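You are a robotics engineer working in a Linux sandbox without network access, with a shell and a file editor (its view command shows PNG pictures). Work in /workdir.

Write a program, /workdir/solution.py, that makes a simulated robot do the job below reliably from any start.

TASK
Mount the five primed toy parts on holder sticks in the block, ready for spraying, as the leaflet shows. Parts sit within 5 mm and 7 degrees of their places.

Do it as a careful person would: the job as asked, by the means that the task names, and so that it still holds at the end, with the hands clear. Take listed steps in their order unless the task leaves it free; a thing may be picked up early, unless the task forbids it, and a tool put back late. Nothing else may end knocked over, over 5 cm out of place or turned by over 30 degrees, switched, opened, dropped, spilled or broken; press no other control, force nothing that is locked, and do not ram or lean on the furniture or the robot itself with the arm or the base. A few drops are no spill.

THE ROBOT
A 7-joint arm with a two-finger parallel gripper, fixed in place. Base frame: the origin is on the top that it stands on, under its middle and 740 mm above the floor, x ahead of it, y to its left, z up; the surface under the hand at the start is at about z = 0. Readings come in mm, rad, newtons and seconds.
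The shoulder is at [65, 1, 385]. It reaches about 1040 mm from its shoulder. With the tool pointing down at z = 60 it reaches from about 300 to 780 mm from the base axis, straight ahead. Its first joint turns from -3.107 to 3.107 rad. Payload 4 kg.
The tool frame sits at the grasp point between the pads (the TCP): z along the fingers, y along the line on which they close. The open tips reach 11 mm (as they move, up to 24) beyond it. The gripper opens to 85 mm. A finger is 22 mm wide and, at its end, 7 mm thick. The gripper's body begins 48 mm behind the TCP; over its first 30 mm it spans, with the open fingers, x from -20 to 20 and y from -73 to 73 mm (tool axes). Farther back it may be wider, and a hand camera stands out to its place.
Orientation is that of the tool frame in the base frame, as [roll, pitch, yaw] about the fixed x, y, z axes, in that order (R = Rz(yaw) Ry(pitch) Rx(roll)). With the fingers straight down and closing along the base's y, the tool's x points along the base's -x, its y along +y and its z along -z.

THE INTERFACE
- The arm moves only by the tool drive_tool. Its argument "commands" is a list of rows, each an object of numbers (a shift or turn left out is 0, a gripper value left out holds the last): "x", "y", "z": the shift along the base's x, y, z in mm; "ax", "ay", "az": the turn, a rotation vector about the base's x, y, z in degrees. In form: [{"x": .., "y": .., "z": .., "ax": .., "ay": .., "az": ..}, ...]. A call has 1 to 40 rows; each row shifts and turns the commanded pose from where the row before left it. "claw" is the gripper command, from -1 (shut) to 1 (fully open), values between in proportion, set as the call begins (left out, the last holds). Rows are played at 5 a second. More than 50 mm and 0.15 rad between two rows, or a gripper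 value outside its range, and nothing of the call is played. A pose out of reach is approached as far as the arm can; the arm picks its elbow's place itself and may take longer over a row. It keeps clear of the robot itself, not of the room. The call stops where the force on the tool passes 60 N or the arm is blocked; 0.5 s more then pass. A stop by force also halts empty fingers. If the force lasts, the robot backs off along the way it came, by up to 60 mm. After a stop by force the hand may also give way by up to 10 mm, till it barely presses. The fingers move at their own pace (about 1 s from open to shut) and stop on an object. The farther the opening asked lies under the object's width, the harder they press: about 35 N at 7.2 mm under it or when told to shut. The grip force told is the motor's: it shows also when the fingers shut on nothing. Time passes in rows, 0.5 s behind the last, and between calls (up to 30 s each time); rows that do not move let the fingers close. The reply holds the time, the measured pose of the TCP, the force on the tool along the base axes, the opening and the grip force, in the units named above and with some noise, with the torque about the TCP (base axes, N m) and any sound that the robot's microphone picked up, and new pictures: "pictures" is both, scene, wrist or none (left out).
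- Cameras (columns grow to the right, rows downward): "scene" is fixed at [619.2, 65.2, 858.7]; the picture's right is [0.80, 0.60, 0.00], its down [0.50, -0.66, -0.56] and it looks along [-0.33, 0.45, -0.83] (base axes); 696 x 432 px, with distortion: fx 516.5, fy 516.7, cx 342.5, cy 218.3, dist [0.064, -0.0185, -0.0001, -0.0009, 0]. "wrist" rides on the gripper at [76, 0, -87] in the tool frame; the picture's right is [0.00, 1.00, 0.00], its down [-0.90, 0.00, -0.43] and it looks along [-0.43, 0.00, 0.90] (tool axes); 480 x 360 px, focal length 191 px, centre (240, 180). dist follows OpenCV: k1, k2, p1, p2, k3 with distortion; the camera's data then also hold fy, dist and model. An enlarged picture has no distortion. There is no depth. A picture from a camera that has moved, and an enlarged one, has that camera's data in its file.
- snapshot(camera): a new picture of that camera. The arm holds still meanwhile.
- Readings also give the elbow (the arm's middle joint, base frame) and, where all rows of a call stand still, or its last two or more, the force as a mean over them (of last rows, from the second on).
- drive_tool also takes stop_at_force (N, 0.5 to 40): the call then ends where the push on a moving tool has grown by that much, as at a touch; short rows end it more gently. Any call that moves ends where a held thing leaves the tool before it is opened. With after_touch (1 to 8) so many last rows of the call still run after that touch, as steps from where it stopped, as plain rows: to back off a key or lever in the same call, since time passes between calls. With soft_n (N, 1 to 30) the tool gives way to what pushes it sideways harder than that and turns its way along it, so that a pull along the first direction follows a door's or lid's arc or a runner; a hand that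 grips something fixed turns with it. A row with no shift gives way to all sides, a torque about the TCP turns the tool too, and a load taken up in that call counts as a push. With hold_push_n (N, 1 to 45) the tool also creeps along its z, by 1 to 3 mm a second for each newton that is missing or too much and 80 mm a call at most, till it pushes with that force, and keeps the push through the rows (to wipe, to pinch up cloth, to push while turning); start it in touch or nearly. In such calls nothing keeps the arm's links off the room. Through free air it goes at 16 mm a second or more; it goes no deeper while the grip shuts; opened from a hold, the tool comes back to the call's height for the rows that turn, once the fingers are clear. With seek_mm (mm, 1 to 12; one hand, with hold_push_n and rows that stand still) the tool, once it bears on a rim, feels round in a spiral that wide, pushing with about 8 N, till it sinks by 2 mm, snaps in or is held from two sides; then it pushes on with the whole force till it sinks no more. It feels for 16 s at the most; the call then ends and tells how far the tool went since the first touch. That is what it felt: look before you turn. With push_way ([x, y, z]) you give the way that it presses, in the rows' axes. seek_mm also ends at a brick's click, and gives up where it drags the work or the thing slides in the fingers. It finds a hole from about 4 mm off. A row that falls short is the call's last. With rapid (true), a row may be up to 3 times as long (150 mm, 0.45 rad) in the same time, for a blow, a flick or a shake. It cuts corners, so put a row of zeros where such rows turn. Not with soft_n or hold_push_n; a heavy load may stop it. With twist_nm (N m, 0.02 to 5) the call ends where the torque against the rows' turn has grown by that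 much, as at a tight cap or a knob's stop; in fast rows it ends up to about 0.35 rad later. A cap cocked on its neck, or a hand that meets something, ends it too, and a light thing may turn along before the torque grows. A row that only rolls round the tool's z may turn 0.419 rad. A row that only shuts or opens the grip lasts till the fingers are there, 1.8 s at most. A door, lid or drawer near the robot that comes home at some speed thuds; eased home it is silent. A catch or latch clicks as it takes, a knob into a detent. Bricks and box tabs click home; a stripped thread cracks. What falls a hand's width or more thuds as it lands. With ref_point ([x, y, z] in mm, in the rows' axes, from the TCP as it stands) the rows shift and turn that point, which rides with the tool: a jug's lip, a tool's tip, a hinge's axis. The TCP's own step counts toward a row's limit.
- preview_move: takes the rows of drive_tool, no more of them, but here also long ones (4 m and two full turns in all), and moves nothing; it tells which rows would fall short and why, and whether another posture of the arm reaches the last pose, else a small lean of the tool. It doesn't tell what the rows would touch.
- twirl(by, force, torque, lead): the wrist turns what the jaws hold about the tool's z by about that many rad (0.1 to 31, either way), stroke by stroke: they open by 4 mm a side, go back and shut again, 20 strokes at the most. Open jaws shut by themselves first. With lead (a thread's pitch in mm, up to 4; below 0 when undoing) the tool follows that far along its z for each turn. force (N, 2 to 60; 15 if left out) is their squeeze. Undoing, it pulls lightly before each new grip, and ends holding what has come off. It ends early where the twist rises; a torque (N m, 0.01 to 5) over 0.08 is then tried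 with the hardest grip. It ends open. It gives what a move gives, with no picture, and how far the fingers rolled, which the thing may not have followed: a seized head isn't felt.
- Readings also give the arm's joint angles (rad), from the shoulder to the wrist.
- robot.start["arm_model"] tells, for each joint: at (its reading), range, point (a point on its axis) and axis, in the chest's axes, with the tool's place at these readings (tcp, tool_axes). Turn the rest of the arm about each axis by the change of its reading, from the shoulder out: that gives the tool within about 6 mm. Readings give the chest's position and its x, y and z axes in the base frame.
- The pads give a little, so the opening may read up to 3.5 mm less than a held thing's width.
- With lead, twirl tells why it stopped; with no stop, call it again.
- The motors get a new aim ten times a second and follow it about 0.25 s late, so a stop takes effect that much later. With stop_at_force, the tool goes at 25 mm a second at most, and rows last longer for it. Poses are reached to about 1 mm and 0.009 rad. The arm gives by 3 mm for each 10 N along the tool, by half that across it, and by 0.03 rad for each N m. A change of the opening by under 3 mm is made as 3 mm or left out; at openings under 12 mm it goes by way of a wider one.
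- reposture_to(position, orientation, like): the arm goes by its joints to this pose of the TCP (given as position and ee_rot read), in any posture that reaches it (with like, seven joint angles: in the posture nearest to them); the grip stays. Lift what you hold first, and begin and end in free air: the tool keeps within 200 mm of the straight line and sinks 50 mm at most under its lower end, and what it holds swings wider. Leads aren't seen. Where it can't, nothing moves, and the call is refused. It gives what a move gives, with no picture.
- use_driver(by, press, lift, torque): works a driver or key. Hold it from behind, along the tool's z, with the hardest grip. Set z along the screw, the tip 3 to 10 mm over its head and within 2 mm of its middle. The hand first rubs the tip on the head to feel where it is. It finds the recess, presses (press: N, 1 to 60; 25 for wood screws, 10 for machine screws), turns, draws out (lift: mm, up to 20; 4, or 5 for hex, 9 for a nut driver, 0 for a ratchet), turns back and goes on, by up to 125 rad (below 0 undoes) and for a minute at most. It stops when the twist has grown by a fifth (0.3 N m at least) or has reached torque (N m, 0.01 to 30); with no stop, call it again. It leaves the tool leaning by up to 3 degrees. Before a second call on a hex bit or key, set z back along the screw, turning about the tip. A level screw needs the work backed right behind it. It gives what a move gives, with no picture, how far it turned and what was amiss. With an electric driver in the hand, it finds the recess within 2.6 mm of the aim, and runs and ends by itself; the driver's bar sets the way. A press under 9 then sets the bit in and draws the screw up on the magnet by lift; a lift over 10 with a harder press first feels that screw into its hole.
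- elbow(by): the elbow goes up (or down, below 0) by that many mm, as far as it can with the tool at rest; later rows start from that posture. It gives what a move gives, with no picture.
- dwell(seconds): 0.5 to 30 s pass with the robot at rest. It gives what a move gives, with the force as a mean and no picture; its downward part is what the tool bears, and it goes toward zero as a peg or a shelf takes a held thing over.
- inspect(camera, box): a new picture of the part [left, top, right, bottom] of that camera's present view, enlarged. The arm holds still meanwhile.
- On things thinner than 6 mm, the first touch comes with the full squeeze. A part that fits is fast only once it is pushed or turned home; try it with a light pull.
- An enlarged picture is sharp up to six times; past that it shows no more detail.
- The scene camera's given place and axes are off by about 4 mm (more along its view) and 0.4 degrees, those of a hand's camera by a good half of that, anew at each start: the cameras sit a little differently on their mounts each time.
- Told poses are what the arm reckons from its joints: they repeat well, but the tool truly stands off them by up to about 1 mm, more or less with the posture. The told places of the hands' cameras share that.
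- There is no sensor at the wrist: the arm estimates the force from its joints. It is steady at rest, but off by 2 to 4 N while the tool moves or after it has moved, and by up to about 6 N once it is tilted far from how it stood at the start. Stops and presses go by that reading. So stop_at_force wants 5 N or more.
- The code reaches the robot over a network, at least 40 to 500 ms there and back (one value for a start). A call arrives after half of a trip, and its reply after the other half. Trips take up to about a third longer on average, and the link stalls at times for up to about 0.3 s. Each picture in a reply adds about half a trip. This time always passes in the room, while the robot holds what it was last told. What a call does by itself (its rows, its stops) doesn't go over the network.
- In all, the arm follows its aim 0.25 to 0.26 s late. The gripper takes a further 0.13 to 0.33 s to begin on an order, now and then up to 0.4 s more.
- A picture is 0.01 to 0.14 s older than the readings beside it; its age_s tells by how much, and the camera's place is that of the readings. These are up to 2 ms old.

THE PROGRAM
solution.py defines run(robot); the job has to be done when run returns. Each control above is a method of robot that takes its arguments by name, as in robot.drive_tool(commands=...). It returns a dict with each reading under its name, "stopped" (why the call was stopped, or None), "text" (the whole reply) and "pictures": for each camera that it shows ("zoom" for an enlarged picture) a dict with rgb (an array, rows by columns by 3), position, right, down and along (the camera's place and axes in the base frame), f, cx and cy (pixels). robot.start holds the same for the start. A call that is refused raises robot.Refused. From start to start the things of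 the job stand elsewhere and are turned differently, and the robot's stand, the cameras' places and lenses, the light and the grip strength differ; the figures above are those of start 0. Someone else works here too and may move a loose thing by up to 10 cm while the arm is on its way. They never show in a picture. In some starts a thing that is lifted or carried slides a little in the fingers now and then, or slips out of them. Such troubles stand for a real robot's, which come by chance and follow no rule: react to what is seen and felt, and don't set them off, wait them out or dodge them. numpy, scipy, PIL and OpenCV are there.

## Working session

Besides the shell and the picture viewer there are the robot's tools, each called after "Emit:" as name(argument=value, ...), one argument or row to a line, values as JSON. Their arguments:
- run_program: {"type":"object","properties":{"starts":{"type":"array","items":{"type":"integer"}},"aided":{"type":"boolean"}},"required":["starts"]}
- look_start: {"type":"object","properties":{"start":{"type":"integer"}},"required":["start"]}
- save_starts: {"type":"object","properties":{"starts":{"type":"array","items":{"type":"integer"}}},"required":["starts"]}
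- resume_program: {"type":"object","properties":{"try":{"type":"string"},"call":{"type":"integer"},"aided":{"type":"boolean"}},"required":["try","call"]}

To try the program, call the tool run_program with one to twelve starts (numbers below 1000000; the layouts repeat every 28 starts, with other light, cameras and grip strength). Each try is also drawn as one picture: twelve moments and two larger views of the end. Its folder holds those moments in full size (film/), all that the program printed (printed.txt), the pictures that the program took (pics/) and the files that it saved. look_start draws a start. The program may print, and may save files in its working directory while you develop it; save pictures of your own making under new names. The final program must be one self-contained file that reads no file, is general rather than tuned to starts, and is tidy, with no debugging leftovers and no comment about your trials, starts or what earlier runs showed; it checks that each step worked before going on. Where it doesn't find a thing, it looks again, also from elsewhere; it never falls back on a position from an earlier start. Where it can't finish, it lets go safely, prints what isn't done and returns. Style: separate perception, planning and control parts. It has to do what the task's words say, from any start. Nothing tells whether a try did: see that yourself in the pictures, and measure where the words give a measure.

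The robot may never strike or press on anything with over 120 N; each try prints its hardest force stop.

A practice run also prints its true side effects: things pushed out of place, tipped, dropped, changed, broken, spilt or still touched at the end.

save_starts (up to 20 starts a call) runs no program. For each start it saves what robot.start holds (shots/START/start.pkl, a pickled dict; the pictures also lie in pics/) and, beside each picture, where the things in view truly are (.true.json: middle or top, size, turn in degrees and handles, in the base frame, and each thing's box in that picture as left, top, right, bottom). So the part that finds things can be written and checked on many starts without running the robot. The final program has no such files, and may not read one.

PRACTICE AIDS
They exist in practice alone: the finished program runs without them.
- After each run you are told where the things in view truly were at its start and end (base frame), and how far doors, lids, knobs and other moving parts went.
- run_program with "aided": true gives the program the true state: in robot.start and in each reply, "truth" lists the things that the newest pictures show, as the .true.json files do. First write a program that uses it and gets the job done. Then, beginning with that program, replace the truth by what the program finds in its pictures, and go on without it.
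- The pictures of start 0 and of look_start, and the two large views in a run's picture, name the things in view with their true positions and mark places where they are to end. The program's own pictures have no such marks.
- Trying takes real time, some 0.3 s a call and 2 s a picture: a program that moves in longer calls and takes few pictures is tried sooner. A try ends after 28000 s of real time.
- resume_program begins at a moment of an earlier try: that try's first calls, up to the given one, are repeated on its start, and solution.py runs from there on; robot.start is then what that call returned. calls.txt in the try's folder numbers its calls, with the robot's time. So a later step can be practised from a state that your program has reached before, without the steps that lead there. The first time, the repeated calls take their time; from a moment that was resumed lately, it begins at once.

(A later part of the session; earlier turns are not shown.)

```bash
cd /workdir; cat src/1_model.py src/2_perception.py
```

```text
"""Mounts five primed toy parts on holder sticks in the block, in the leaflet's order.

The parts of this file: geometry (what the things look like), perception (where they are), planning (how the arm
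gets there), control (moving it) and the job itself. Lengths are in mm, poses are 4 x 4 matrices in the base frame.
"""
from dataclasses import dataclass, field
from functools import lru_cache
from itertools import product

import cv2
import numpy as np
from scipy.spatial import KDTree
from scipy.spatial.transform import Rotation

# ======================================================================================================================
# Geometry
# ======================================================================================================================

UP = np.array([0.0, 0.0, 1.0])


def unit(v):
    return v / np.maximum(np.linalg.norm(v, axis=-1, keepdims=True), 1e-9)


def dot(a, b):
    return np.einsum("...i,...i->...", a, b)


def turn(vector):
    """Rotation matrices of rotation vectors."""
    vector = np.array(vector, float)
    return Rotation.from_rotvec(vector.reshape(-1, 3)).as_matrix().reshape(vector.shape[:-1] + (3, 3))


def yawed(angle):
    return turn(np.multiply.outer(angle, UP))


def pitched(angle):
    return turn(np.multiply.outer(angle, [0.0, 1.0, 0.0]))


def aligning(a, b):
    """The smallest rotation that takes direction a to direction b."""
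    axis = np.cross(a, b) + 1e-7 * np.cross(a, [0.6, 0.8, 0.0])
    return turn(unit(axis) * np.arccos(np.clip(dot(a, b), -1, 1))[..., None])


def degrees_between(a, b):
    return np.degrees(np.arccos(np.clip(dot(a, b), -1, 1)))


def pose_of(place=(0, 0, 0), rotation=np.eye(3)):
    place, rotation = np.asarray(place, float), np.asarray(rotation, float)
    pose = np.zeros(np.broadcast_shapes(place.shape[:-1], rotation.shape[:-2]) + (4, 4))
    pose[..., :3, :3], pose[..., :3, 3], pose[..., 3, 3] = rotation, place, 1
    return pose


def place_of(pose):
    return pose[..., :3, 3]


def axis_of(pose):
    return pose[..., :3, 2]


def yaw_of(pose):
    return np.arctan2(pose[1, 0], pose[0, 0])


def shifted(pose, by):
    return pose_of(place_of(pose) + by, pose[..., :3, :3])


def inverse(pose):
    back = np.swapaxes(pose[..., :3, :3], -1, -2)
    return pose_of(-np.einsum("...ij,...j->...i", back, place_of(pose)), back)


def carried(pose, points):
    """Points (n, 3) of a frame in the frame's parent, for one pose or a stack of them."""
    return np.asarray(points) @ np.swapaxes(pose[..., :3, :3], -1, -2) + place_of(pose)[..., None, :]


def pose_error(pose, target):
    """The shift and the rotation vector that lead from one pose to another."""
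    return place_of(target) - place_of(pose), Rotation.from_matrix(target[:3, :3] @ pose[:3, :3].T).as_rotvec()


@dataclass
class Box:
    frame: np.ndarray
    low: tuple
    high: tuple

    def moved(self, pose):
        return Box(pose @ self.frame, self.low, self.high)

    def grown(self, by):
        return Box(self.frame, np.subtract(self.low, by), np.add(self.high, by))

    def distance(self, points):
        """Signed distance of points from the box."""
        local = (points - place_of(self.frame)) @ self.frame[:3, :3]
        beyond = np.maximum(self.low - local, local - self.high)
        return np.linalg.norm(np.maximum(beyond, 0), axis=-1) + np.minimum(beyond.max(-1), 0)

    def entry(self, origin, rays):
        """How far along each ray the box begins; infinite where the ray misses it."""
        start = (origin - place_of(self.frame)) @ self.frame[:3, :3]
        rays = rays @ self.frame[:3, :3] + 1e-9
        a, b = (self.low - start) / rays, (self.high - start) / rays
        near, far = np.minimum(a, b).max(-1), np.maximum(a, b).min(-1)
        return np.where((near < far) & (near > 0), near, np.inf)

    def rim_points(self, pitch):
        """Points along the twelve edges."""
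        ticks = [np.linspace(a, b, int((b - a) / pitch) + 2) for a, b in zip(self.low, self.high)]
        points = np.array(list(product(*ticks)))
        on_faces = (np.isclose(points, self.low) | np.isclose(points, self.high)).sum(1)
        return carried(self.frame, points[on_faces >= 2])


def box(x, y, z, frame=np.eye(4)):
    return Box(frame, *np.array([sorted(x), sorted(y), sorted(z)], float).T)


class Lathe:
    """A turned thing. Its frame lies in the middle of its foot, with z along its axis."""

    def __init__(self, name, profile, marks, waist, balls, lying_tilt):
        self.name = name
        self.profile = np.array(profile, float)  # (radius, height), from the foot to the top
        self.marks = marks  # circles that show on an end face: (radius, height, the way the face looks)
        self.waist = waist  # the height at which it is gripped or rests when it lies
        self.balls = np.array(balls, float)  # (height, radius) of balls that cover it
        self.lying_tilt = np.radians(lying_tilt)
        self.length = self.profile[-1, 1]
        self.width = 2 * self.radius_at(waist)

    def radius_at(self, height):
        return np.interp(height, self.profile[:, 1], self.profile[:, 0], left=0, right=0)

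    def depth_under(self, axis):
        """How far the thing reaches below its frame when its axis points that way."""
        rise = axis[..., 2:]
        return (self.profile[:, 0] * np.sqrt(np.maximum(1 - rise ** 2, 0)) - self.profile[:, 1] * rise).max(-1)


def holder_stick(name, length):
    rod = length - 20
    profile = [(2.3, 0), (4, 2), (4, rod), (9, rod), (9, rod + 3), (7, rod + 3), (7, rod + 15), (4.7, length)]
    balls = [(h, 4.3) for h in np.arange(3, rod, 4)] + [(rod + 2, 9.2), (rod + 8, 7.5), (rod + 14, 7.5)]
    return Lathe(name, profile, [(4.7, length, 1)], rod - 25, balls, 90 - np.degrees(5 / rod))


LONG = holder_stick("long stick", 120)
SHORT = holder_stick("short stick", 82)
HEAD = Lathe(
    "head",
    [(12.5, 0), (15.0, 1.3), (17.2, 3), (19.1, 5), (20.3, 7), (21.2, 9), (21.9, 11), (22.3, 13), (22.5, 16), (21.8, 19),
     (20.5, 22), (19.0, 25), (17.0, 28), (14.3, 31), (11.8, 33), (9.4, 35), (7.2, 37), (4.6, 40), (2.1, 44)],
    [(7.3, 0, -1), (2.1, 44, 1)], 16, [(18, 22.5), (36, 9)], 112)
BODY = Lathe(
    "body",
    [(13.0, 0), (15.8, 1.7), (18.0, 4), (19.4, 7), (20.0, 10), (20.4, 14), (20.45, 18), (19.85, 22), (18.8, 26),
     (17.5, 30), (15.8, 34), (13.3, 38), (10.5, 41), (7.3, 43), (5.9, 44), (5.9, 45), (7.5, 48), (7.5, 49)],
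    [(7.3, 0, -1), (7.5, 49, 1)], 17, [(16, 20.5), (28, 18), (44, 9)], 105)
BALL = Lathe("ball", [(21.5 * np.sin(a), 21.5 - 21.5 * np.cos(a)) for a in np.linspace(0.1, 3.04, 14)], [], 21.5, [], 0)
STICKS, PARTS = (LONG, SHORT), (HEAD, BODY)
KIT = {LONG: 3, SHORT: 2, BODY: 2, HEAD: 3}  # how many of each, in the leaflet's order
HOLDER = {LONG: LONG, SHORT: SHORT, HEAD: LONG, BODY: SHORT}
CORK_LENGTH = 17


class Slab:
    """A thing with flat faces, given by a box in its frame, and the holes in the box's top."""
    waist = 0.0

    def __init__(self, name, solid, holes=(), top_only=False):
        self.name, self.solid, self.holes, self.top_only = name, solid, np.array(holes, float), top_only


BOARD_TOP = 12.0
SADDLES = [(x, y + side, 7.5) for y, stick in zip((-96, -48, 0, 48, 96), (LONG, SHORT, LONG, SHORT, LONG))
           for x in (-160.5, -124.5 - stick.length) for side in (-6, 6)]  # on the board, as balls
SADDLE_RADIUS = 5.5
HOLE_RADIUS, HOLE_DEPTH = 4.4, 25.0
HOLES = {LONG: [(-70, 22, 0), (0, 22, 0), (70, 22, 0)], SHORT: [(-35, -22, 0), (35, -22, 0)]}
BOARD = Slab("board", box((-340, 340), (-145, 145), (-BOARD_TOP, 0)))
BLOCK = Slab("block", box((-105, 105), (-45, 45), (-40, 0)), HOLES[LONG] + HOLES[SHORT])
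BLOCK_TOP = BOARD_TOP + 40
LEAFLET = Slab("leaflet", box((-210, 210), (0, 297), (-110, 0), pose_of((0, 0, 4), turn([np.radians(60), 0, 0]))),
               top_only=True)
WALL = box((580, 2000), (-2000, 2000), (-100, 2000))  # in the board's frame: no room is counted on past the far end
TABLE = box((-3000, 3000), (-3000, 3000), (-100, 0))
UNDER_LEAFLET_HEIGHT = box((-3000, 3000), (-3000, 3000), (-100, 270))
STAND = [box((-100, 130), (-130, 230), (0, 108)), box((-120, -25), (125, 225), (0, 1200))]
ARM_BASE = box((8, 112), (-52, 52), (0, 450))


@dataclass(eq=False)
class Thing:
    kind: object
    pose: np.ndarray
    match: float = 0.0  # how well the pictures bear out its outline
    shown: float = 0.0  # how many whole views of it they add up to

    @property
    def middle(self):
        return place_of(self.pose) + axis_of(self.pose) * self.kind.waist

    @property
    def evidence(self):
        return self.shown * (self.match - 0.2)

    @property
    def solid(self):
        return self.kind.solid.moved(self.pose)

    def balls(self):
        return np.c_[place_of(self.pose) + np.outer(self.kind.balls[:, 0], axis_of(self.pose)), self.kind.balls[:, 1]]


def balls_of(things):
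    return np.vstack([np.zeros((0, 4))] + [thing.balls() for thing in things])


@dataclass
class World:
    """What is known of the workplace. The board's x points from its rack to its far end, once the rack is known."""
    board: Thing
    leaflet: Thing = None
    block: Thing = None
    rack_known: bool = False
    loose: list = field(default_factory=list)
    mounted: dict = field(default_factory=dict)  # (kind, number of the hole) -> thing

    @property
    def things(self):
        return self.loose + list(self.mounted.values())

    def seat(self, kind, hole):
        """Where the foot of a thing belongs."""
        stick = HOLDER[kind]
        rise = 0 if kind is stick else stick.length - CORK_LENGTH
        return carried(self.block.pose, HOLES[stick])[hole] + UP * (rise - HOLE_DEPTH)

    def free_holes(self, kind):
        """The holes that are ready for a thing of that kind, the farthest from the robot first."""
        holes = [hole for hole in range(KIT[kind])
                 if (kind, hole) not in self.mounted and (kind in STICKS or (HOLDER[kind], hole) in self.mounted)]
        return sorted(holes, key=lambda hole: -np.linalg.norm(self.seat(kind, hole)[:2]))

    def floor_at(self, points):
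        """The height of the board or the table under points."""
        flat = np.asarray(points) * [1, 1, 0] + UP * (self.board.middle[2] - 1)
        return np.where(self.board.solid.distance(flat) < 0, BOARD_TOP, 0.0)


def finger_reach(opening):
    """How far the finger tips stand beyond the TCP."""
    return np.interp(opening, [0, 25, 40, 55, 70, 85], [24.5, 24.3, 23.0, 20.5, 16.5, 11.0])


def hand_boxes(opening, closing_to=None):
    """The fingers and the rest of the hand as boxes in the tool frame."""
    inner, tip = opening / 2, finger_reach(opening)
    end = tip if closing_to is None else finger_reach(closing_to)
    widest = max(66, inner + 31)
    fingers, rest = [], [
        box((-20, 20), (-42, 42), (-100, -48)), box((-38, 38), (-38, 38), (-310, -98)),
        box((-56, -30), (-25, 25), (-121, -84)), box((30, 76), (-50, 50), (-170, -138))]
    for side in (-1, 1):
        fingers += [box((-11, 11), (side * inner, side * (inner + 7)), (tip - 38, end)),
                    box((-11, 11), (side * (inner + 7), side * (inner + 14)), (tip - 38, end - 6))]
        rest += [box((-14, 14), (side * inner, side * (inner + 31)), (tip - 58, tip - 38)),
                 box((-20, 20), (side * 8, side * (inner + 12)), (-80, tip - 58)),
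                 box((-14, 14), (side * 20, side * (widest + inner + 31) / 2), (-50, tip - 58)),
                 box((-14, 14), (side * 20, side * widest), (-95, -50))]
    return fingers, rest


HAND_CAMERA_BOX = box((30, 97), (-14, 14), (-126, -84))
HAND_CAMERA = pose_of((76, 0, -87), np.array([[0, 1, 0], [-0.9026, 0, -0.4305], [-0.4305, 0, 0.9026]]).T)
SIGHT_PAST_FINGERS = HAND_CAMERA @ pose_of(rotation=turn([np.radians(13), 0, 0]))
# ======================================================================================================================
# Perception
# ======================================================================================================================

@dataclass(eq=False)
class Camera:
    name: str
    pose: np.ndarray = field(default_factory=lambda: np.eye(4))  # its true pose in the frame of the told one


class Lens:
    """A camera's projection at one moment, and the solids that may hide things from it."""

    def __init__(self, picture, camera, blinds=()):
        self.camera, self.blinds, self.range_map = camera, list(blinds), None
        self.told = pose_of(picture["position"], np.array([picture[k] for k in ("right", "down", "along")]).T)
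        self.focal = np.array([picture["f"], picture.get("fy", picture["f"])])
        self.centre = np.array([picture["cx"], picture["cy"]]) - 0.5
        self.bend = picture.get("dist", (0, 0))[:2]
        self.size = np.array(picture["rgb"].shape[1::-1])

    @property
    def pose(self):
        return self.told @ self.camera.pose

    @property
    def eye(self):
        return place_of(self.pose)

    def project(self, points):
        local = (points - self.eye) @ self.pose[:3, :3]
        flat = np.clip(local[..., :2] / np.maximum(local[..., 2:], 1), -2, 2)
        square = np.minimum(dot(flat, flat), 1)[..., None]
        return flat * (1 + square * (self.bend[0] + square * self.bend[1])) * self.focal + self.centre

    def pixel_size(self, points):
        return np.maximum((points - self.eye) @ axis_of(self.pose), 1) / self.focal[0]

    def frames(self, pixels, margin=2):
        x, y = np.moveaxis(pixels, -1, 0)
        return (x > margin) & (y > margin) & (x < self.size[0] - 1 - margin) & (y < self.size[1] - 1 - margin)

    def add_blinds(self, boxes):
        self.blinds, self.range_map = self.blinds + boxes, None

    def free_range(self, rays):
        return np.min([np.full(rays.shape[:-1], 1e4)] + [blind.entry(self.eye, rays) for blind in self.blinds], 0)

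    def sees(self, points, balls=()):
        """Whether points are in the picture, and hidden neither by the blinds nor by the balls."""
        pixels, distance = self.project(points), np.sqrt(dot(points - self.eye, points - self.eye))
        if distance.size > 2000:
            if self.range_map is None:
                flat = (np.moveaxis(np.mgrid[2:self.size[0]:4, 2:self.size[1]:4], 0, -1) - self.centre) / self.focal
                self.range_map = self.free_range(unit(np.insert(flat, 2, 1, -1) @ self.pose[:3, :3].T))
            cells = np.clip(pixels.astype(int) // 4, 0, np.subtract(self.range_map.shape, 1))
            return self.frames(pixels) & (self.range_map[cells[..., 0], cells[..., 1]] > distance - 5)
        rays = (points - self.eye) / distance[..., None]
        seen = self.frames(pixels) & (self.free_range(rays) > distance - 1)
        if len(balls):
            offsets = balls[:, :3] - self.eye
            along = rays @ offsets.T
            inside = balls[:, 3] ** 2 - dot(offsets, offsets) + along ** 2
            seen &= ~((inside > 0) & (along > 0) & (along - np.sqrt(abs(inside)) < distance[..., None])).any(-1)
< truncated lines 353-472 >
...ngents = map(np.vstack, zip(*edges))
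    return carried(solid.frame, points), tangents @ solid.frame[:3, :3].T


def outline(kind, pose, lens):
    """Points and tangents of the edges that a thing in that pose shows to a camera."""
    trace = lathe_outline if isinstance(kind, Lathe) else slab_outline
    points, tangents = trace(kind, carried(inverse(pose), [lens.eye])[0])
    return carried(pose, points), tangents @ pose[:3, :3].T


def seen_outline(thing, lens, others=()):
    """The part of a thing's outline that isn't hidden, also by other things, and its share of the whole."""
    points, tangents = outline(thing.kind, thing.pose, lens)
    seen = lens.sees(points, balls_of(t for t in others if t is not thing))
    return points[seen], tangents[seen], seen.mean()


def match_of(thing, views, others=(), slack=0.6):
    """How well the pictures bear out a thing's outline (up to 1), and how many whole views of it they add up to."""
    total = shown = 0.0
    for view in views:
        points, tangents, share = seen_outline(thing, view, others)
        if share:
            offset, _ = view.edge_offsets(points, tangents, 2 * slack)
            nearness = np.exp(-(offset / np.hypot(slack, 0.7 * view.pixel_size(points))) ** 2)
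            total, shown = total + share * (view.agreement(points, tangents, slack) * nearness).mean(), shown + share
    return total / max(shown, 0.2), shown


def sweep(kind, poses, shifts, views, slack, keep=1):
    """The best matches among all the poses, each shifted in all the ways."""
    total, shown = np.zeros((2, len(poses), len(shifts)))
    for view, (i, pose) in product(views, enumerate(poses)):
        framed = np.flatnonzero(view.frames(view.project(Thing(kind, pose).middle + shifts), margin=-150))
        if len(framed):
            points, tangents = outline(kind, pose, view)
            points = points + shifts[framed, None]
            seen = view.sees(points)
            total[i, framed] += (view.agreement(points, tangents, slack) * seen).mean(1)
            shown[i, framed] += seen.mean(1)
    scores = total / (shown + 0.5)
    best = np.unravel_index(np.argsort(-scores, axis=None)[:keep], scores.shape)
    return [Thing(kind, shifted(poses[i], shifts[j]), scores[i, j]) for i, j in zip(*best)]


def grid(reach, pitch, heights=(0,)):
    """Level shifts within a square."""
    x, y = (np.arange(-(r // pitch), r // pitch + 1) * pitch for r in np.broadcast_to(reach, 2))
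    return np.array(list(product(x, y, heights)), float)


@dataclass
class Play:
    """How far a fit may plausibly shift (mm) and turn (degrees) a thing or a camera, along and about given axes."""
    shift: tuple
    rotation: tuple
    axes: np.ndarray = field(default_factory=lambda: np.eye(3))

    @property
    def basis(self):
        return np.kron(np.eye(2), self.axes) * np.r_[self.shift, np.radians(self.rotation)]


ON_THE_LEVEL = Play((15, 15, 0), (0, 0, 10))
FIXED = Play((0, 0, 0), (0, 0, 0))
SCENE_CAMERA_PLAY = Play((4, 4, 6), (0.4, 0.4, 0.4))
HAND_CAMERA_PLAY = Play((2.5, 2.5, 3.5), (0.3, 0.3, 0.3))


def fit(plays, views, reaches, others=()):
    """Moves things and cameras, each within its play, till the things' outlines lie on the pictures' edges."""
    bodies = list(plays)
    things = [b for b in bodies if isinstance(b, Thing)]
    spent = np.zeros(6 * len(bodies))
    for reach in reaches:
        slopes, offsets, weights = [], [], []
        for view, thing in product(views, things):
            points, tangents, share = seen_outline(thing, view, others)
            if not share:
                continue
            normals = view.across(points, tangents)
            offset, clarity = view.edge_offsets(points, tangents, reach)
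            slope = np.zeros((len(points), len(bodies), 6))
            slope[:, bodies.index(thing)] = np.c_[normals, np.cross(points - thing.middle, normals)] @ plays[thing].basis
            if view.camera in plays:
                twist = np.c_[normals, np.cross(points - view.eye, normals)] @ np.kron(np.eye(2), view.pose[:3, :3])
                slope[:, bodies.index(view.camera)] = -twist @ plays[view.camera].basis
            noise = np.hypot(0.25 + 0.25 * reach, 0.5 * view.pixel_size(points))
            slopes.append(slope.reshape(len(points), -1) / noise[:, None])
            offsets.append(offset / noise)
            weights.append(clarity * min(1, 30 / len(points)))
        if not slopes:
            break
        slopes, offsets, weights = map(np.concatenate, (slopes, offsets, weights))
        step = np.zeros_like(spent)
        for width in (4, 2, 1.2, 0.8):
            weighted = slopes.T * (weights / (1 + ((offsets - slopes @ step) / width) ** 2) ** 2)
            step = np.linalg.solve(weighted @ slopes + np.eye(len(step)), weighted @ offsets - spent)
        spent += step
        for body, move in zip(bodies, step.reshape(-1, 6)):
            shift, rotation = np.split(plays[body].basis @ move, 2)
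            if isinstance(body, Camera):
                body.pose = body.pose @ pose_of(shift, turn(rotation))
            else:
                body.pose = pose_of(body.middle + shift, turn(rotation)) @ shifted(body.pose, -body.middle)
    for thing in things:
        thing.match, thing.shown = match_of(thing, views, others)


def best_fit(guesses, views, reaches, play=ON_THE_LEVEL, others=()):
    for guess in guesses:
        fit({guess: play}, views, reaches, others)
    return max(guesses, key=lambda thing: thing.match)


def all_round(pitch, span=360):
    return yawed(np.radians(np.arange(0, span, pitch)))


def spaced(things, gap):
    """The best matches that keep a gap between them."""
    kept = []
    for thing in sorted(things, key=lambda t: -t.match):
        if all(np.linalg.norm(thing.middle - other.middle) > gap for other in kept):
            kept.append(thing)
    return kept


def free_play(thing, shift, degrees):
    """The play of a turned thing that may shift and tilt in any way."""
    return Play((shift,) * 3, (degrees, degrees, 0), thing.pose[:3, :3])


def find_board(views):
    guesses = sweep(BOARD, pose_of(UP * BOARD_TOP, all_round(4, 180)), grid(900, 25), views, 12, keep=6)
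    return best_fit(guesses, views, (25, 15, 8, 4, 2), Play((15, 15, 3), (0.3, 0.3, 10)))


def find_block(views, board):
    places = grid((380, 200), 10) @ board.pose[:3, :3].T
    guesses = sweep(BLOCK, pose_of(board.middle * [1, 1, 0] + UP * BLOCK_TOP, all_round(8)), places, views, 5, keep=3)
    guesses += [Thing(BLOCK, guess.pose @ pose_of(rotation=yawed(np.pi))) for guess in guesses]
    return best_fit(guesses, views, (12, 8, 4, 2, 1))


def tints(spots, views, board):
    """How the colour at each spot differs from the board's, in each view; not a number where it is hidden."""
    wood, steps = carried(board.pose, grid((320, 130), 20)), []
    for view in views:
        seen = view.sees(wood)
        step = view.colour_at(spots) - np.median(view.colour_at(wood[seen] if seen.any() else wood), 0)
        steps.append(np.where(view.sees(spots)[..., None] & (seen.sum() > 20), step, np.nan))
    return np.array(steps)


def find_leaflet(views, board):
    """The leaflet is a sheet that faces the first view, paler than the board and not darker."""
    def merits(things):
        face = carried(LEAFLET.solid.frame, grid((200, 140), 40) + [0, 148, 0])
        steps = tints(carried(np.array([t.pose for t in things]), face), views, board)
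        paper = ((steps[..., 0] > -0.08) & (steps[..., 2] < -0.2)).sum((0, 2))
        return paper / (np.isfinite(steps[..., 0]).sum((0, 2)) + 10) + [t.match for t in things]

    turns = all_round(4)
    turns = turns[turns[:, :, 1] @ unit((board.middle - views[0].eye) * [1, 1, 0]) > 0.1]
    guesses = sweep(LEAFLET, pose_of(board.middle * [1, 1, 0], turns), grid(510, 15), views, 8, keep=200)
    guesses = [guesses[i] for i in np.argsort(-merits(guesses))[:10]]
    best_fit(guesses, views, (15, 10, 6, 4, 2), Play((15, 15, 3), (1, 1, 10)))
    return guesses[merits(guesses).argmax()]


def round_spots(views, world):
    """Places on the board and the table round it that hold a pale ball of a part's size."""
    spots = []
    for tile in carried(world.board.pose, grid((480, 160), 160)):
        places = tile + grid(80, 5) @ world.board.pose[:3, :3].T
        places[:, 2] = world.floor_at(places) - 3
        spots += sweep(BALL, [pose_of(tile)], places - tile, views, 2.5, keep=40)
    others = list(world.mounted.values())
    spots = [s for s in spaced(spots, 30)[:12] if s.match > 0.25 and world.block.solid.distance(s.middle) > 10]
    for spot in spots:
        fit({spot: Play((5, 5, 5), (0, 0, 0))}, views, (5, 3), others)
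    return [s.middle for s in spots if whiteness(s.middle, views, world.board) is not None]


def whiteness(middle, views, board):
    """Above zero for the bodies' warm white, below it for the heads' grey, None for other colours."""
    steps = tints(middle + grid(6, 6) + UP * 5, views, board).reshape(-1, 3)
    steps = steps[steps[:, 2] < -0.18]
    if len(steps) < 5:
        return None
    brightness, _, yellow = np.median(steps, 0)
    return float(np.clip(brightness - 0.06 + 3 * (yellow + 0.365), -0.1, 0.1))


def socket_darkness(part, views):
    """From -1 to 1: whether a part's socket, where it faces a camera, looks darker than the foot round it."""
    spots, votes = carried(part.pose, np.vstack([[0, 0, 0], circle(10.5, 0, 6)[0]])), []
    for view in views:
        if dot(unit(spots[0] - view.eye), axis_of(part.pose)) > 0.3 and view.sees(spots).all():
            brightness = view.colour_at(spots)[:, 0]
            votes.append(np.clip((np.median(brightness[1:]) - brightness[0]) / 0.1 - 1, -1, 1))
    return np.mean(votes) if votes else 0.0


def identify_part(middle, views, world, kinds=PARTS, white=0.0, others=()):
    """The kind and the pose that best explain a ball at a place: upright unless the pictures say otherwise."""
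    tilts = np.concatenate([all_round(20) @ pitched(np.radians(tilt)) for tilt in (35, 70, 100, 125)])
    options = []
    for kind in kinds:
        colour = white if kind is BODY else -white
        upright = sweep(kind, [pose_of(middle * [1, 1, 0] + UP * world.floor_at(middle))], grid(6, 2), views, 1.5)[0]
        fit({upright: Play((5, 5, 0.7), (0, 0, 0))}, views, (4, 2, 1), others)
        options.append((upright.match + colour + 0.06, upright))
        if upright.match < 0.7:
            poses = pose_of(middle - tilts[:, :, 2] * (kind.waist + 1), tilts)
            guesses = sweep(kind, poses, grid(2.5, 2.5, (-2.5, 0, 2.5)), views, 1.5, keep=40)
            guesses = {axis_of(g.pose).tobytes(): g for g in reversed(guesses)}.values()
            for guess in sorted(guesses, key=lambda g: -g.match - 0.1 * socket_darkness(g, views))[:3]:
                fit({guess: free_play(guess, 5, 20)}, views, (5, 3, 2, 1), others)
                if degrees_between(axis_of(guess.pose), UP) > 12:
                    options.append((guess.match + colour + 0.1 * socket_darkness(guess, views), guess))
    return max(options, key=lambda option: option[0])[1]


def cork_spots(views, world):
    """Places on the board and the table round it that are redder than the board, as a cork is."""
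    spots = carried(world.board.pose, grid((560, 240), 3))
    spots[:, 2] = world.floor_at(spots) + 11
    spots = spots[world.block.solid.distance(spots) > 5]
    redness = np.clip(tints(spots, views, world.board)[..., 1], 0, 0.3)
    redness = np.nansum(redness, 0) / (np.isfinite(redness).sum(0) + 0.3)
    spots, redness, found = spots[redness > 0.08], redness[redness > 0.08], []
    while len(spots) and len(found) < 10:
        best = max(KDTree(spots).query_ball_point(spots, 8), key=lambda near: redness[near].sum())
        if redness[best].sum() < 1.2:
            break
        found.append(np.average(spots[best], 0, redness[best]))
        far = np.linalg.norm(spots - found[-1], axis=1) > 18
        spots, redness = spots[far], redness[far]
    return found


def identify_stick(cork, views, others=()):
    """The kind and the pose that best explain a lying stick with its cork at a place."""
    def lying(kind, rotations):
        return pose_of(cork - rotations[:, :, 2] * (kind.length - 11), rotations)

    rough = sweep(SHORT, lying(SHORT, all_round(5) @ pitched(np.pi / 2)), grid(3, 3), views, 2.5)[0]
    rotations = np.concatenate([yawed(np.radians([-3, 0, 3])) @ rough.pose[:3, :3] @ pitched(dip) for dip in (0, -0.06)])
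    long, short = (sweep(kind, lying(kind, rotations), grid(4, 2, (-2, 0, 2)), views, 1.2)[0] for kind in (LONG, SHORT))
    for stick in (long, short):
        fit({stick: free_play(stick, 4, 3)}, views, (3, 2, 1.5, 1), others)
    return long if long.match > 0.85 * short.match else short


def follow(thing, views, others=()):
    """A thing found again within a few mm of where it was."""
    guess = sweep(thing.kind, [thing.pose], grid(6, 2), views, 1.2)[0]
    fit({guess: free_play(guess, 2, 1.5)}, views, (3, 2, 1, 0.7), [t for t in others if t is not thing])
    return guess


def held_play(tool, scale=1.0):
    """A held thing slides between the pads and turns about the closing line, and hardly otherwise."""
    return Play((2 * scale, 0.8, 2 * scale), (1, 2 * scale, 1), tool[:3, :3])


def find_held(thing, tool, views):
    """A held thing found again. It counts as having slid or turned only if that explains the pictures much better."""
    kind, axis, closing = thing.kind, axis_of(thing.pose), tool[:3, 1]
    plane = np.array([axis, unit(np.cross(closing, axis)), closing])
    pivot = place_of(thing.pose) + axis * dot(place_of(tool) + axis_of(tool) * 10 - place_of(thing.pose), axis)
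    best = best_fit([Thing(kind, thing.pose)], views, (3, 2, 1, 0.7), held_play(tool))
    to_beat = best.evidence + 0.06
    for angles, across in (([0], 0 if kind in STICKS else 6), (np.arange(-48, 49, 6), 9)):
        poses = pose_of(pivot, turn(np.outer(np.radians(angles), closing))) @ shifted(thing.pose, -pivot)
        for guess in sweep(kind, poses, grid((66 if kind in STICKS else 12, across), 3) @ plane, views, 1.5, keep=3):
            fit({guess: held_play(tool, 2)}, views, (4, 2, 1, 0.7))
            if guess.evidence > to_beat:
                best, to_beat = guess, guess.evidence
        if is_borne_out(best, views, 0.4):
            break
    return best


def is_borne_out(thing, views, least, others=()):
    """Whether some view shows a fair part of a thing, and every such view matches it."""
    matches = [match for match, shown in (match_of(thing, [view], others) for view in views) if shown >= 0.2]
    return bool(matches) and min(matches) > least


def has_gone(thing, views, others):
    """Whether a camera looks at a thing's place and none sees it there."""
    looks = [match_of(thing, [view], others, slack=1.5) for view in views]
    return any(shown > 0.75 for _, shown in looks) and not any(match > 0.25 for match, _ in looks)
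```

```bash
cd /workdir; sed -n 56,190p src/2_perception.py
```

```text
            cells = np.clip(pixels.astype(int) // 4, 0, np.subtract(self.range_map.shape, 1))
            return self.frames(pixels) & (self.range_map[cells[..., 0], cells[..., 1]] > distance - 5)
        rays = (points - self.eye) / distance[..., None]
        seen = self.frames(pixels) & (self.free_range(rays) > distance - 1)
        if len(balls):
            offsets = balls[:, :3] - self.eye
            along = rays @ offsets.T
            inside = balls[:, 3] ** 2 - dot(offsets, offsets) + along ** 2
            seen &= ~((inside > 0) & (along > 0) & (along - np.sqrt(abs(inside)) < distance[..., None])).any(-1)
        return seen


class View(Lens):
    """A picture, as brightness and two hues whose steps don't depend on the exposure."""
    OPPONENTS = np.array([[0.2, 0.3, 0.1], [1.5, -1.5, 0], [0.5, 0.5, -1]], np.float32).T

    def __init__(self, picture, camera, blinds=()):
        super().__init__(picture, camera, blinds)
        self.colour = np.log(picture["rgb"].astype(np.float32) + 25) @ self.OPPONENTS
        self.smooth = cv2.GaussianBlur(self.colour, (0, 0), 0.8)
        self.edge_maps = {}

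    @staticmethod
    def sample(image, pixels):
        flat = pixels.reshape(-1, 2).astype(np.float32)
        rows = np.resize(flat, (len(flat) // 1024 + 1, 1024, 2))
        values = cv2.remap(image, rows, None, cv2.INTER_LINEAR, borderMode=cv2.BORDER_REPLICATE)
        return values.reshape(-1, image.shape[2])[:len(flat)].reshape(pixels.shape[:-1] + image.shape[2:])

    def colour_at(self, points):
        return self.sample(self.smooth, self.project(points))

    def edge_map(self, blur):
        """The edges' directions as doubled angles, spread by about that many pixels; faint edges count less."""
        step = int(np.clip(np.round(2 * np.log2(blur)), 0, 8))
        if step not in self.edge_maps:
            blur = 2 ** (step / 2)
            smooth = cv2.GaussianBlur(self.colour, (0, 0), 0.7 + 0.2 * blur)
            gx, gy = (cv2.Sobel(smooth, -1, *order, scale=1 / 8) for order in ((1, 0), (0, 1)))
            tensor = np.dstack([dot(gx, gx) - dot(gy, gy), 2 * dot(gx, gy), dot(gx, gx) + dot(gy, gy)])
            tensor = cv2.GaussianBlur(tensor, (0, 0), blur)
            self.edge_maps[step] = tensor[..., :2] / (tensor[..., 2:] + 4e-4 / blur)
        return self.edge_maps[step]

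    def agreement(self, points, tangents, slack):
        """From -1 to 1: whether the picture has an edge of that direction within some mm of each point."""
        pixels = self.project(points)
        x, y = np.moveaxis(unit(np.cross(points - self.eye, tangents) @ self.pose[:3, :2]), -1, 0)
        edges = self.sample(self.edge_map(slack / np.median(self.pixel_size(points.reshape(-1, 3)[::17]))), pixels)
        return edges[..., 0] * (x * x - y * y) + edges[..., 1] * 2 * x * y

    def across(self, points, tangents):
        return unit(np.cross(points - self.eye, tangents))

    def edge_offsets(self, points, tangents, reach):
        """How far across its tangent the likeliest edge lies from each point, and how clear that edge is (0 to 1)."""
        pixel, normals = self.pixel_size(points)[:, None], self.across(points, tangents)
        reach = np.maximum(reach, 2.0 * pixel)
        steps = np.linspace(-1, 1, 2 * int(min(np.median(reach / pixel), 30) * 1.5) + 5) * (reach + pixel)
        lines = points[:, None] + normals[:, None] * steps[..., None]
        colours = np.mean([self.colour_at(lines + (tangents * pixel * side)[:, None]) for side in (-1.2, 0, 1.2)], 0)
        pitch = steps[:, 1:2] - steps[:, :1]
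        slope = np.linalg.norm(np.gradient(colours, axis=1), axis=-1) * pixel / pitch
        before, here, after = slope[:, :-2], slope[:, 1:-1], slope[:, 2:]
        peaks = np.where((here >= before) & (here > after), here, 0)
        best = np.arange(len(points)), (np.sqrt(peaks) * np.exp(-(steps[:, 1:-1] / reach) ** 2)).argmax(1)
        between = 0.5 * (after - before)[best] / np.maximum((2 * here - before - after)[best], 1e-9)
        return steps[:, 1:-1][best] + np.clip(between, -1, 1) * pitch[:, 0], peaks[best] ** 2 / (peaks[best] ** 2 + 6e-4)


def circle(radius, centre, count):
    """Points and tangents of a level circle."""
    angle = np.arange(count) * 2 * np.pi / count
    spokes = np.c_[np.cos(angle), np.sin(angle), 0 * angle]
    return spokes * radius + centre, np.cross(UP, spokes)


@lru_cache(maxsize=None)
def lathe_surface(kind):
    """A net of points and normals over a turned thing. Sharp corners get a fan of normals."""
    corners = np.vstack([[0, 0], kind.profile, [0, kind.length]])
    sides = np.diff(corners, axis=0)
    slopes = np.arctan2(-sides[:, 0], sides[:, 1])
    bends = np.r_[0, np.diff(slopes), 0]
    rounded = np.where(abs(bends) < np.radians(25), bends / 2, 0)
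    rows = []
    for i, side in enumerate(sides):
        begin, end = slopes[i] - rounded[i], slopes[i] + rounded[i + 1]
        rows += [[*corners[i] + side * t, begin + (end - begin) * t]
                 for t in np.linspace(0, 1, int(np.linalg.norm(side) / 3) + 2)]
    radius, height, slope = np.array(rows).T[:, :, None, None]
    spokes = circle(1, 0, 24)[0]
    return radius * spokes + height * UP, np.cos(slope) * spokes + np.sin(slope) * UP


def lathe_outline(kind, eye):
    """Points and tangents of a turned thing's silhouette and marks, seen from a place in its frame."""
    points, normals = lathe_surface(kind)
    net = np.concatenate([points, normals, dot(normals, eye - points)[..., None]], -1)
    found = []
    for a, b in ((net[:-1], net[1:]), (net, np.roll(net, 1, 1))):
        turning = a[..., 6] * b[..., 6] < 0
        a, b = a[turning], b[turning]
        found.append(a + (b - a) * a[:, 6:] / (a[:, 6:] - b[:, 6:]))
    found = np.vstack(found)
    edges = [(found[:, :3], unit(np.cross(found[:, 3:6], found[:, :3] - eye)))]
    edges += [circle(r, h * UP, 12) for r, h, way in kind.marks if way * unit(eye - h * UP)[2] > 0.25]
    points, tangents = map(np.vstack, zip(*edges))
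    towards = points[:, None] + unit(eye - points)[:, None] * np.geomspace(1, kind.length, 24)[:, None]
    hidden = np.hypot(towards[..., 0], towards[..., 1]) < kind.radius_at(towards[..., 2]) - 0.4
    points, tangents = points[~hidden.any(1)], tangents[~hidden.any(1)]
    spaced = np.unique(np.round(unit(points - eye) * np.linalg.norm(eye) / 1.5), axis=0, return_index=True)[1]
    return points[spaced], tangents[spaced]


def slab_outline(kind, eye):
    """Points and tangents of a slab's edges and holes, seen from a place in its frame."""
    solid = kind.solid
    ends, eye = np.array([solid.low, solid.high]), carried(inverse(solid.frame), [eye])[0]
    facing = np.array([eye < ends[0], eye > ends[1]])
    edges = [circle(HOLE_RADIUS, hole, 10) for hole in kind.holes]
    for (along, a, b), i, j in product(((0, 1, 2), (1, 0, 2), (2, 0, 1)), (0, 1), (0, 1)):
        if (b == 2 and j == 1) if kind.top_only else (facing[i, a] or facing[j, b]):
            count = int((ends[1, along] - ends[0, along]) ** 0.7 / 3) + 1
            points = np.zeros((count, 3))
            points[:, along] = np.linspace(*ends[:, along], 2 * count + 1)[1::2]
            points[:, a], points[:, b] = ends[i, a], ends[j, b]
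            edges.append((points, np.tile(np.eye(3)[along], (count, 1))))
    points, tangents = map(np.vstack, zip(*edges))
    return carried(solid.frame, points), tangents @ solid.frame[:3, :3].T


def outline(kind, pose, lens):
    """Points and tangents of the edges that a thing in that pose shows to a camera."""
    trace = lathe_outline if isinstance(kind, Lathe) else slab_outline
```

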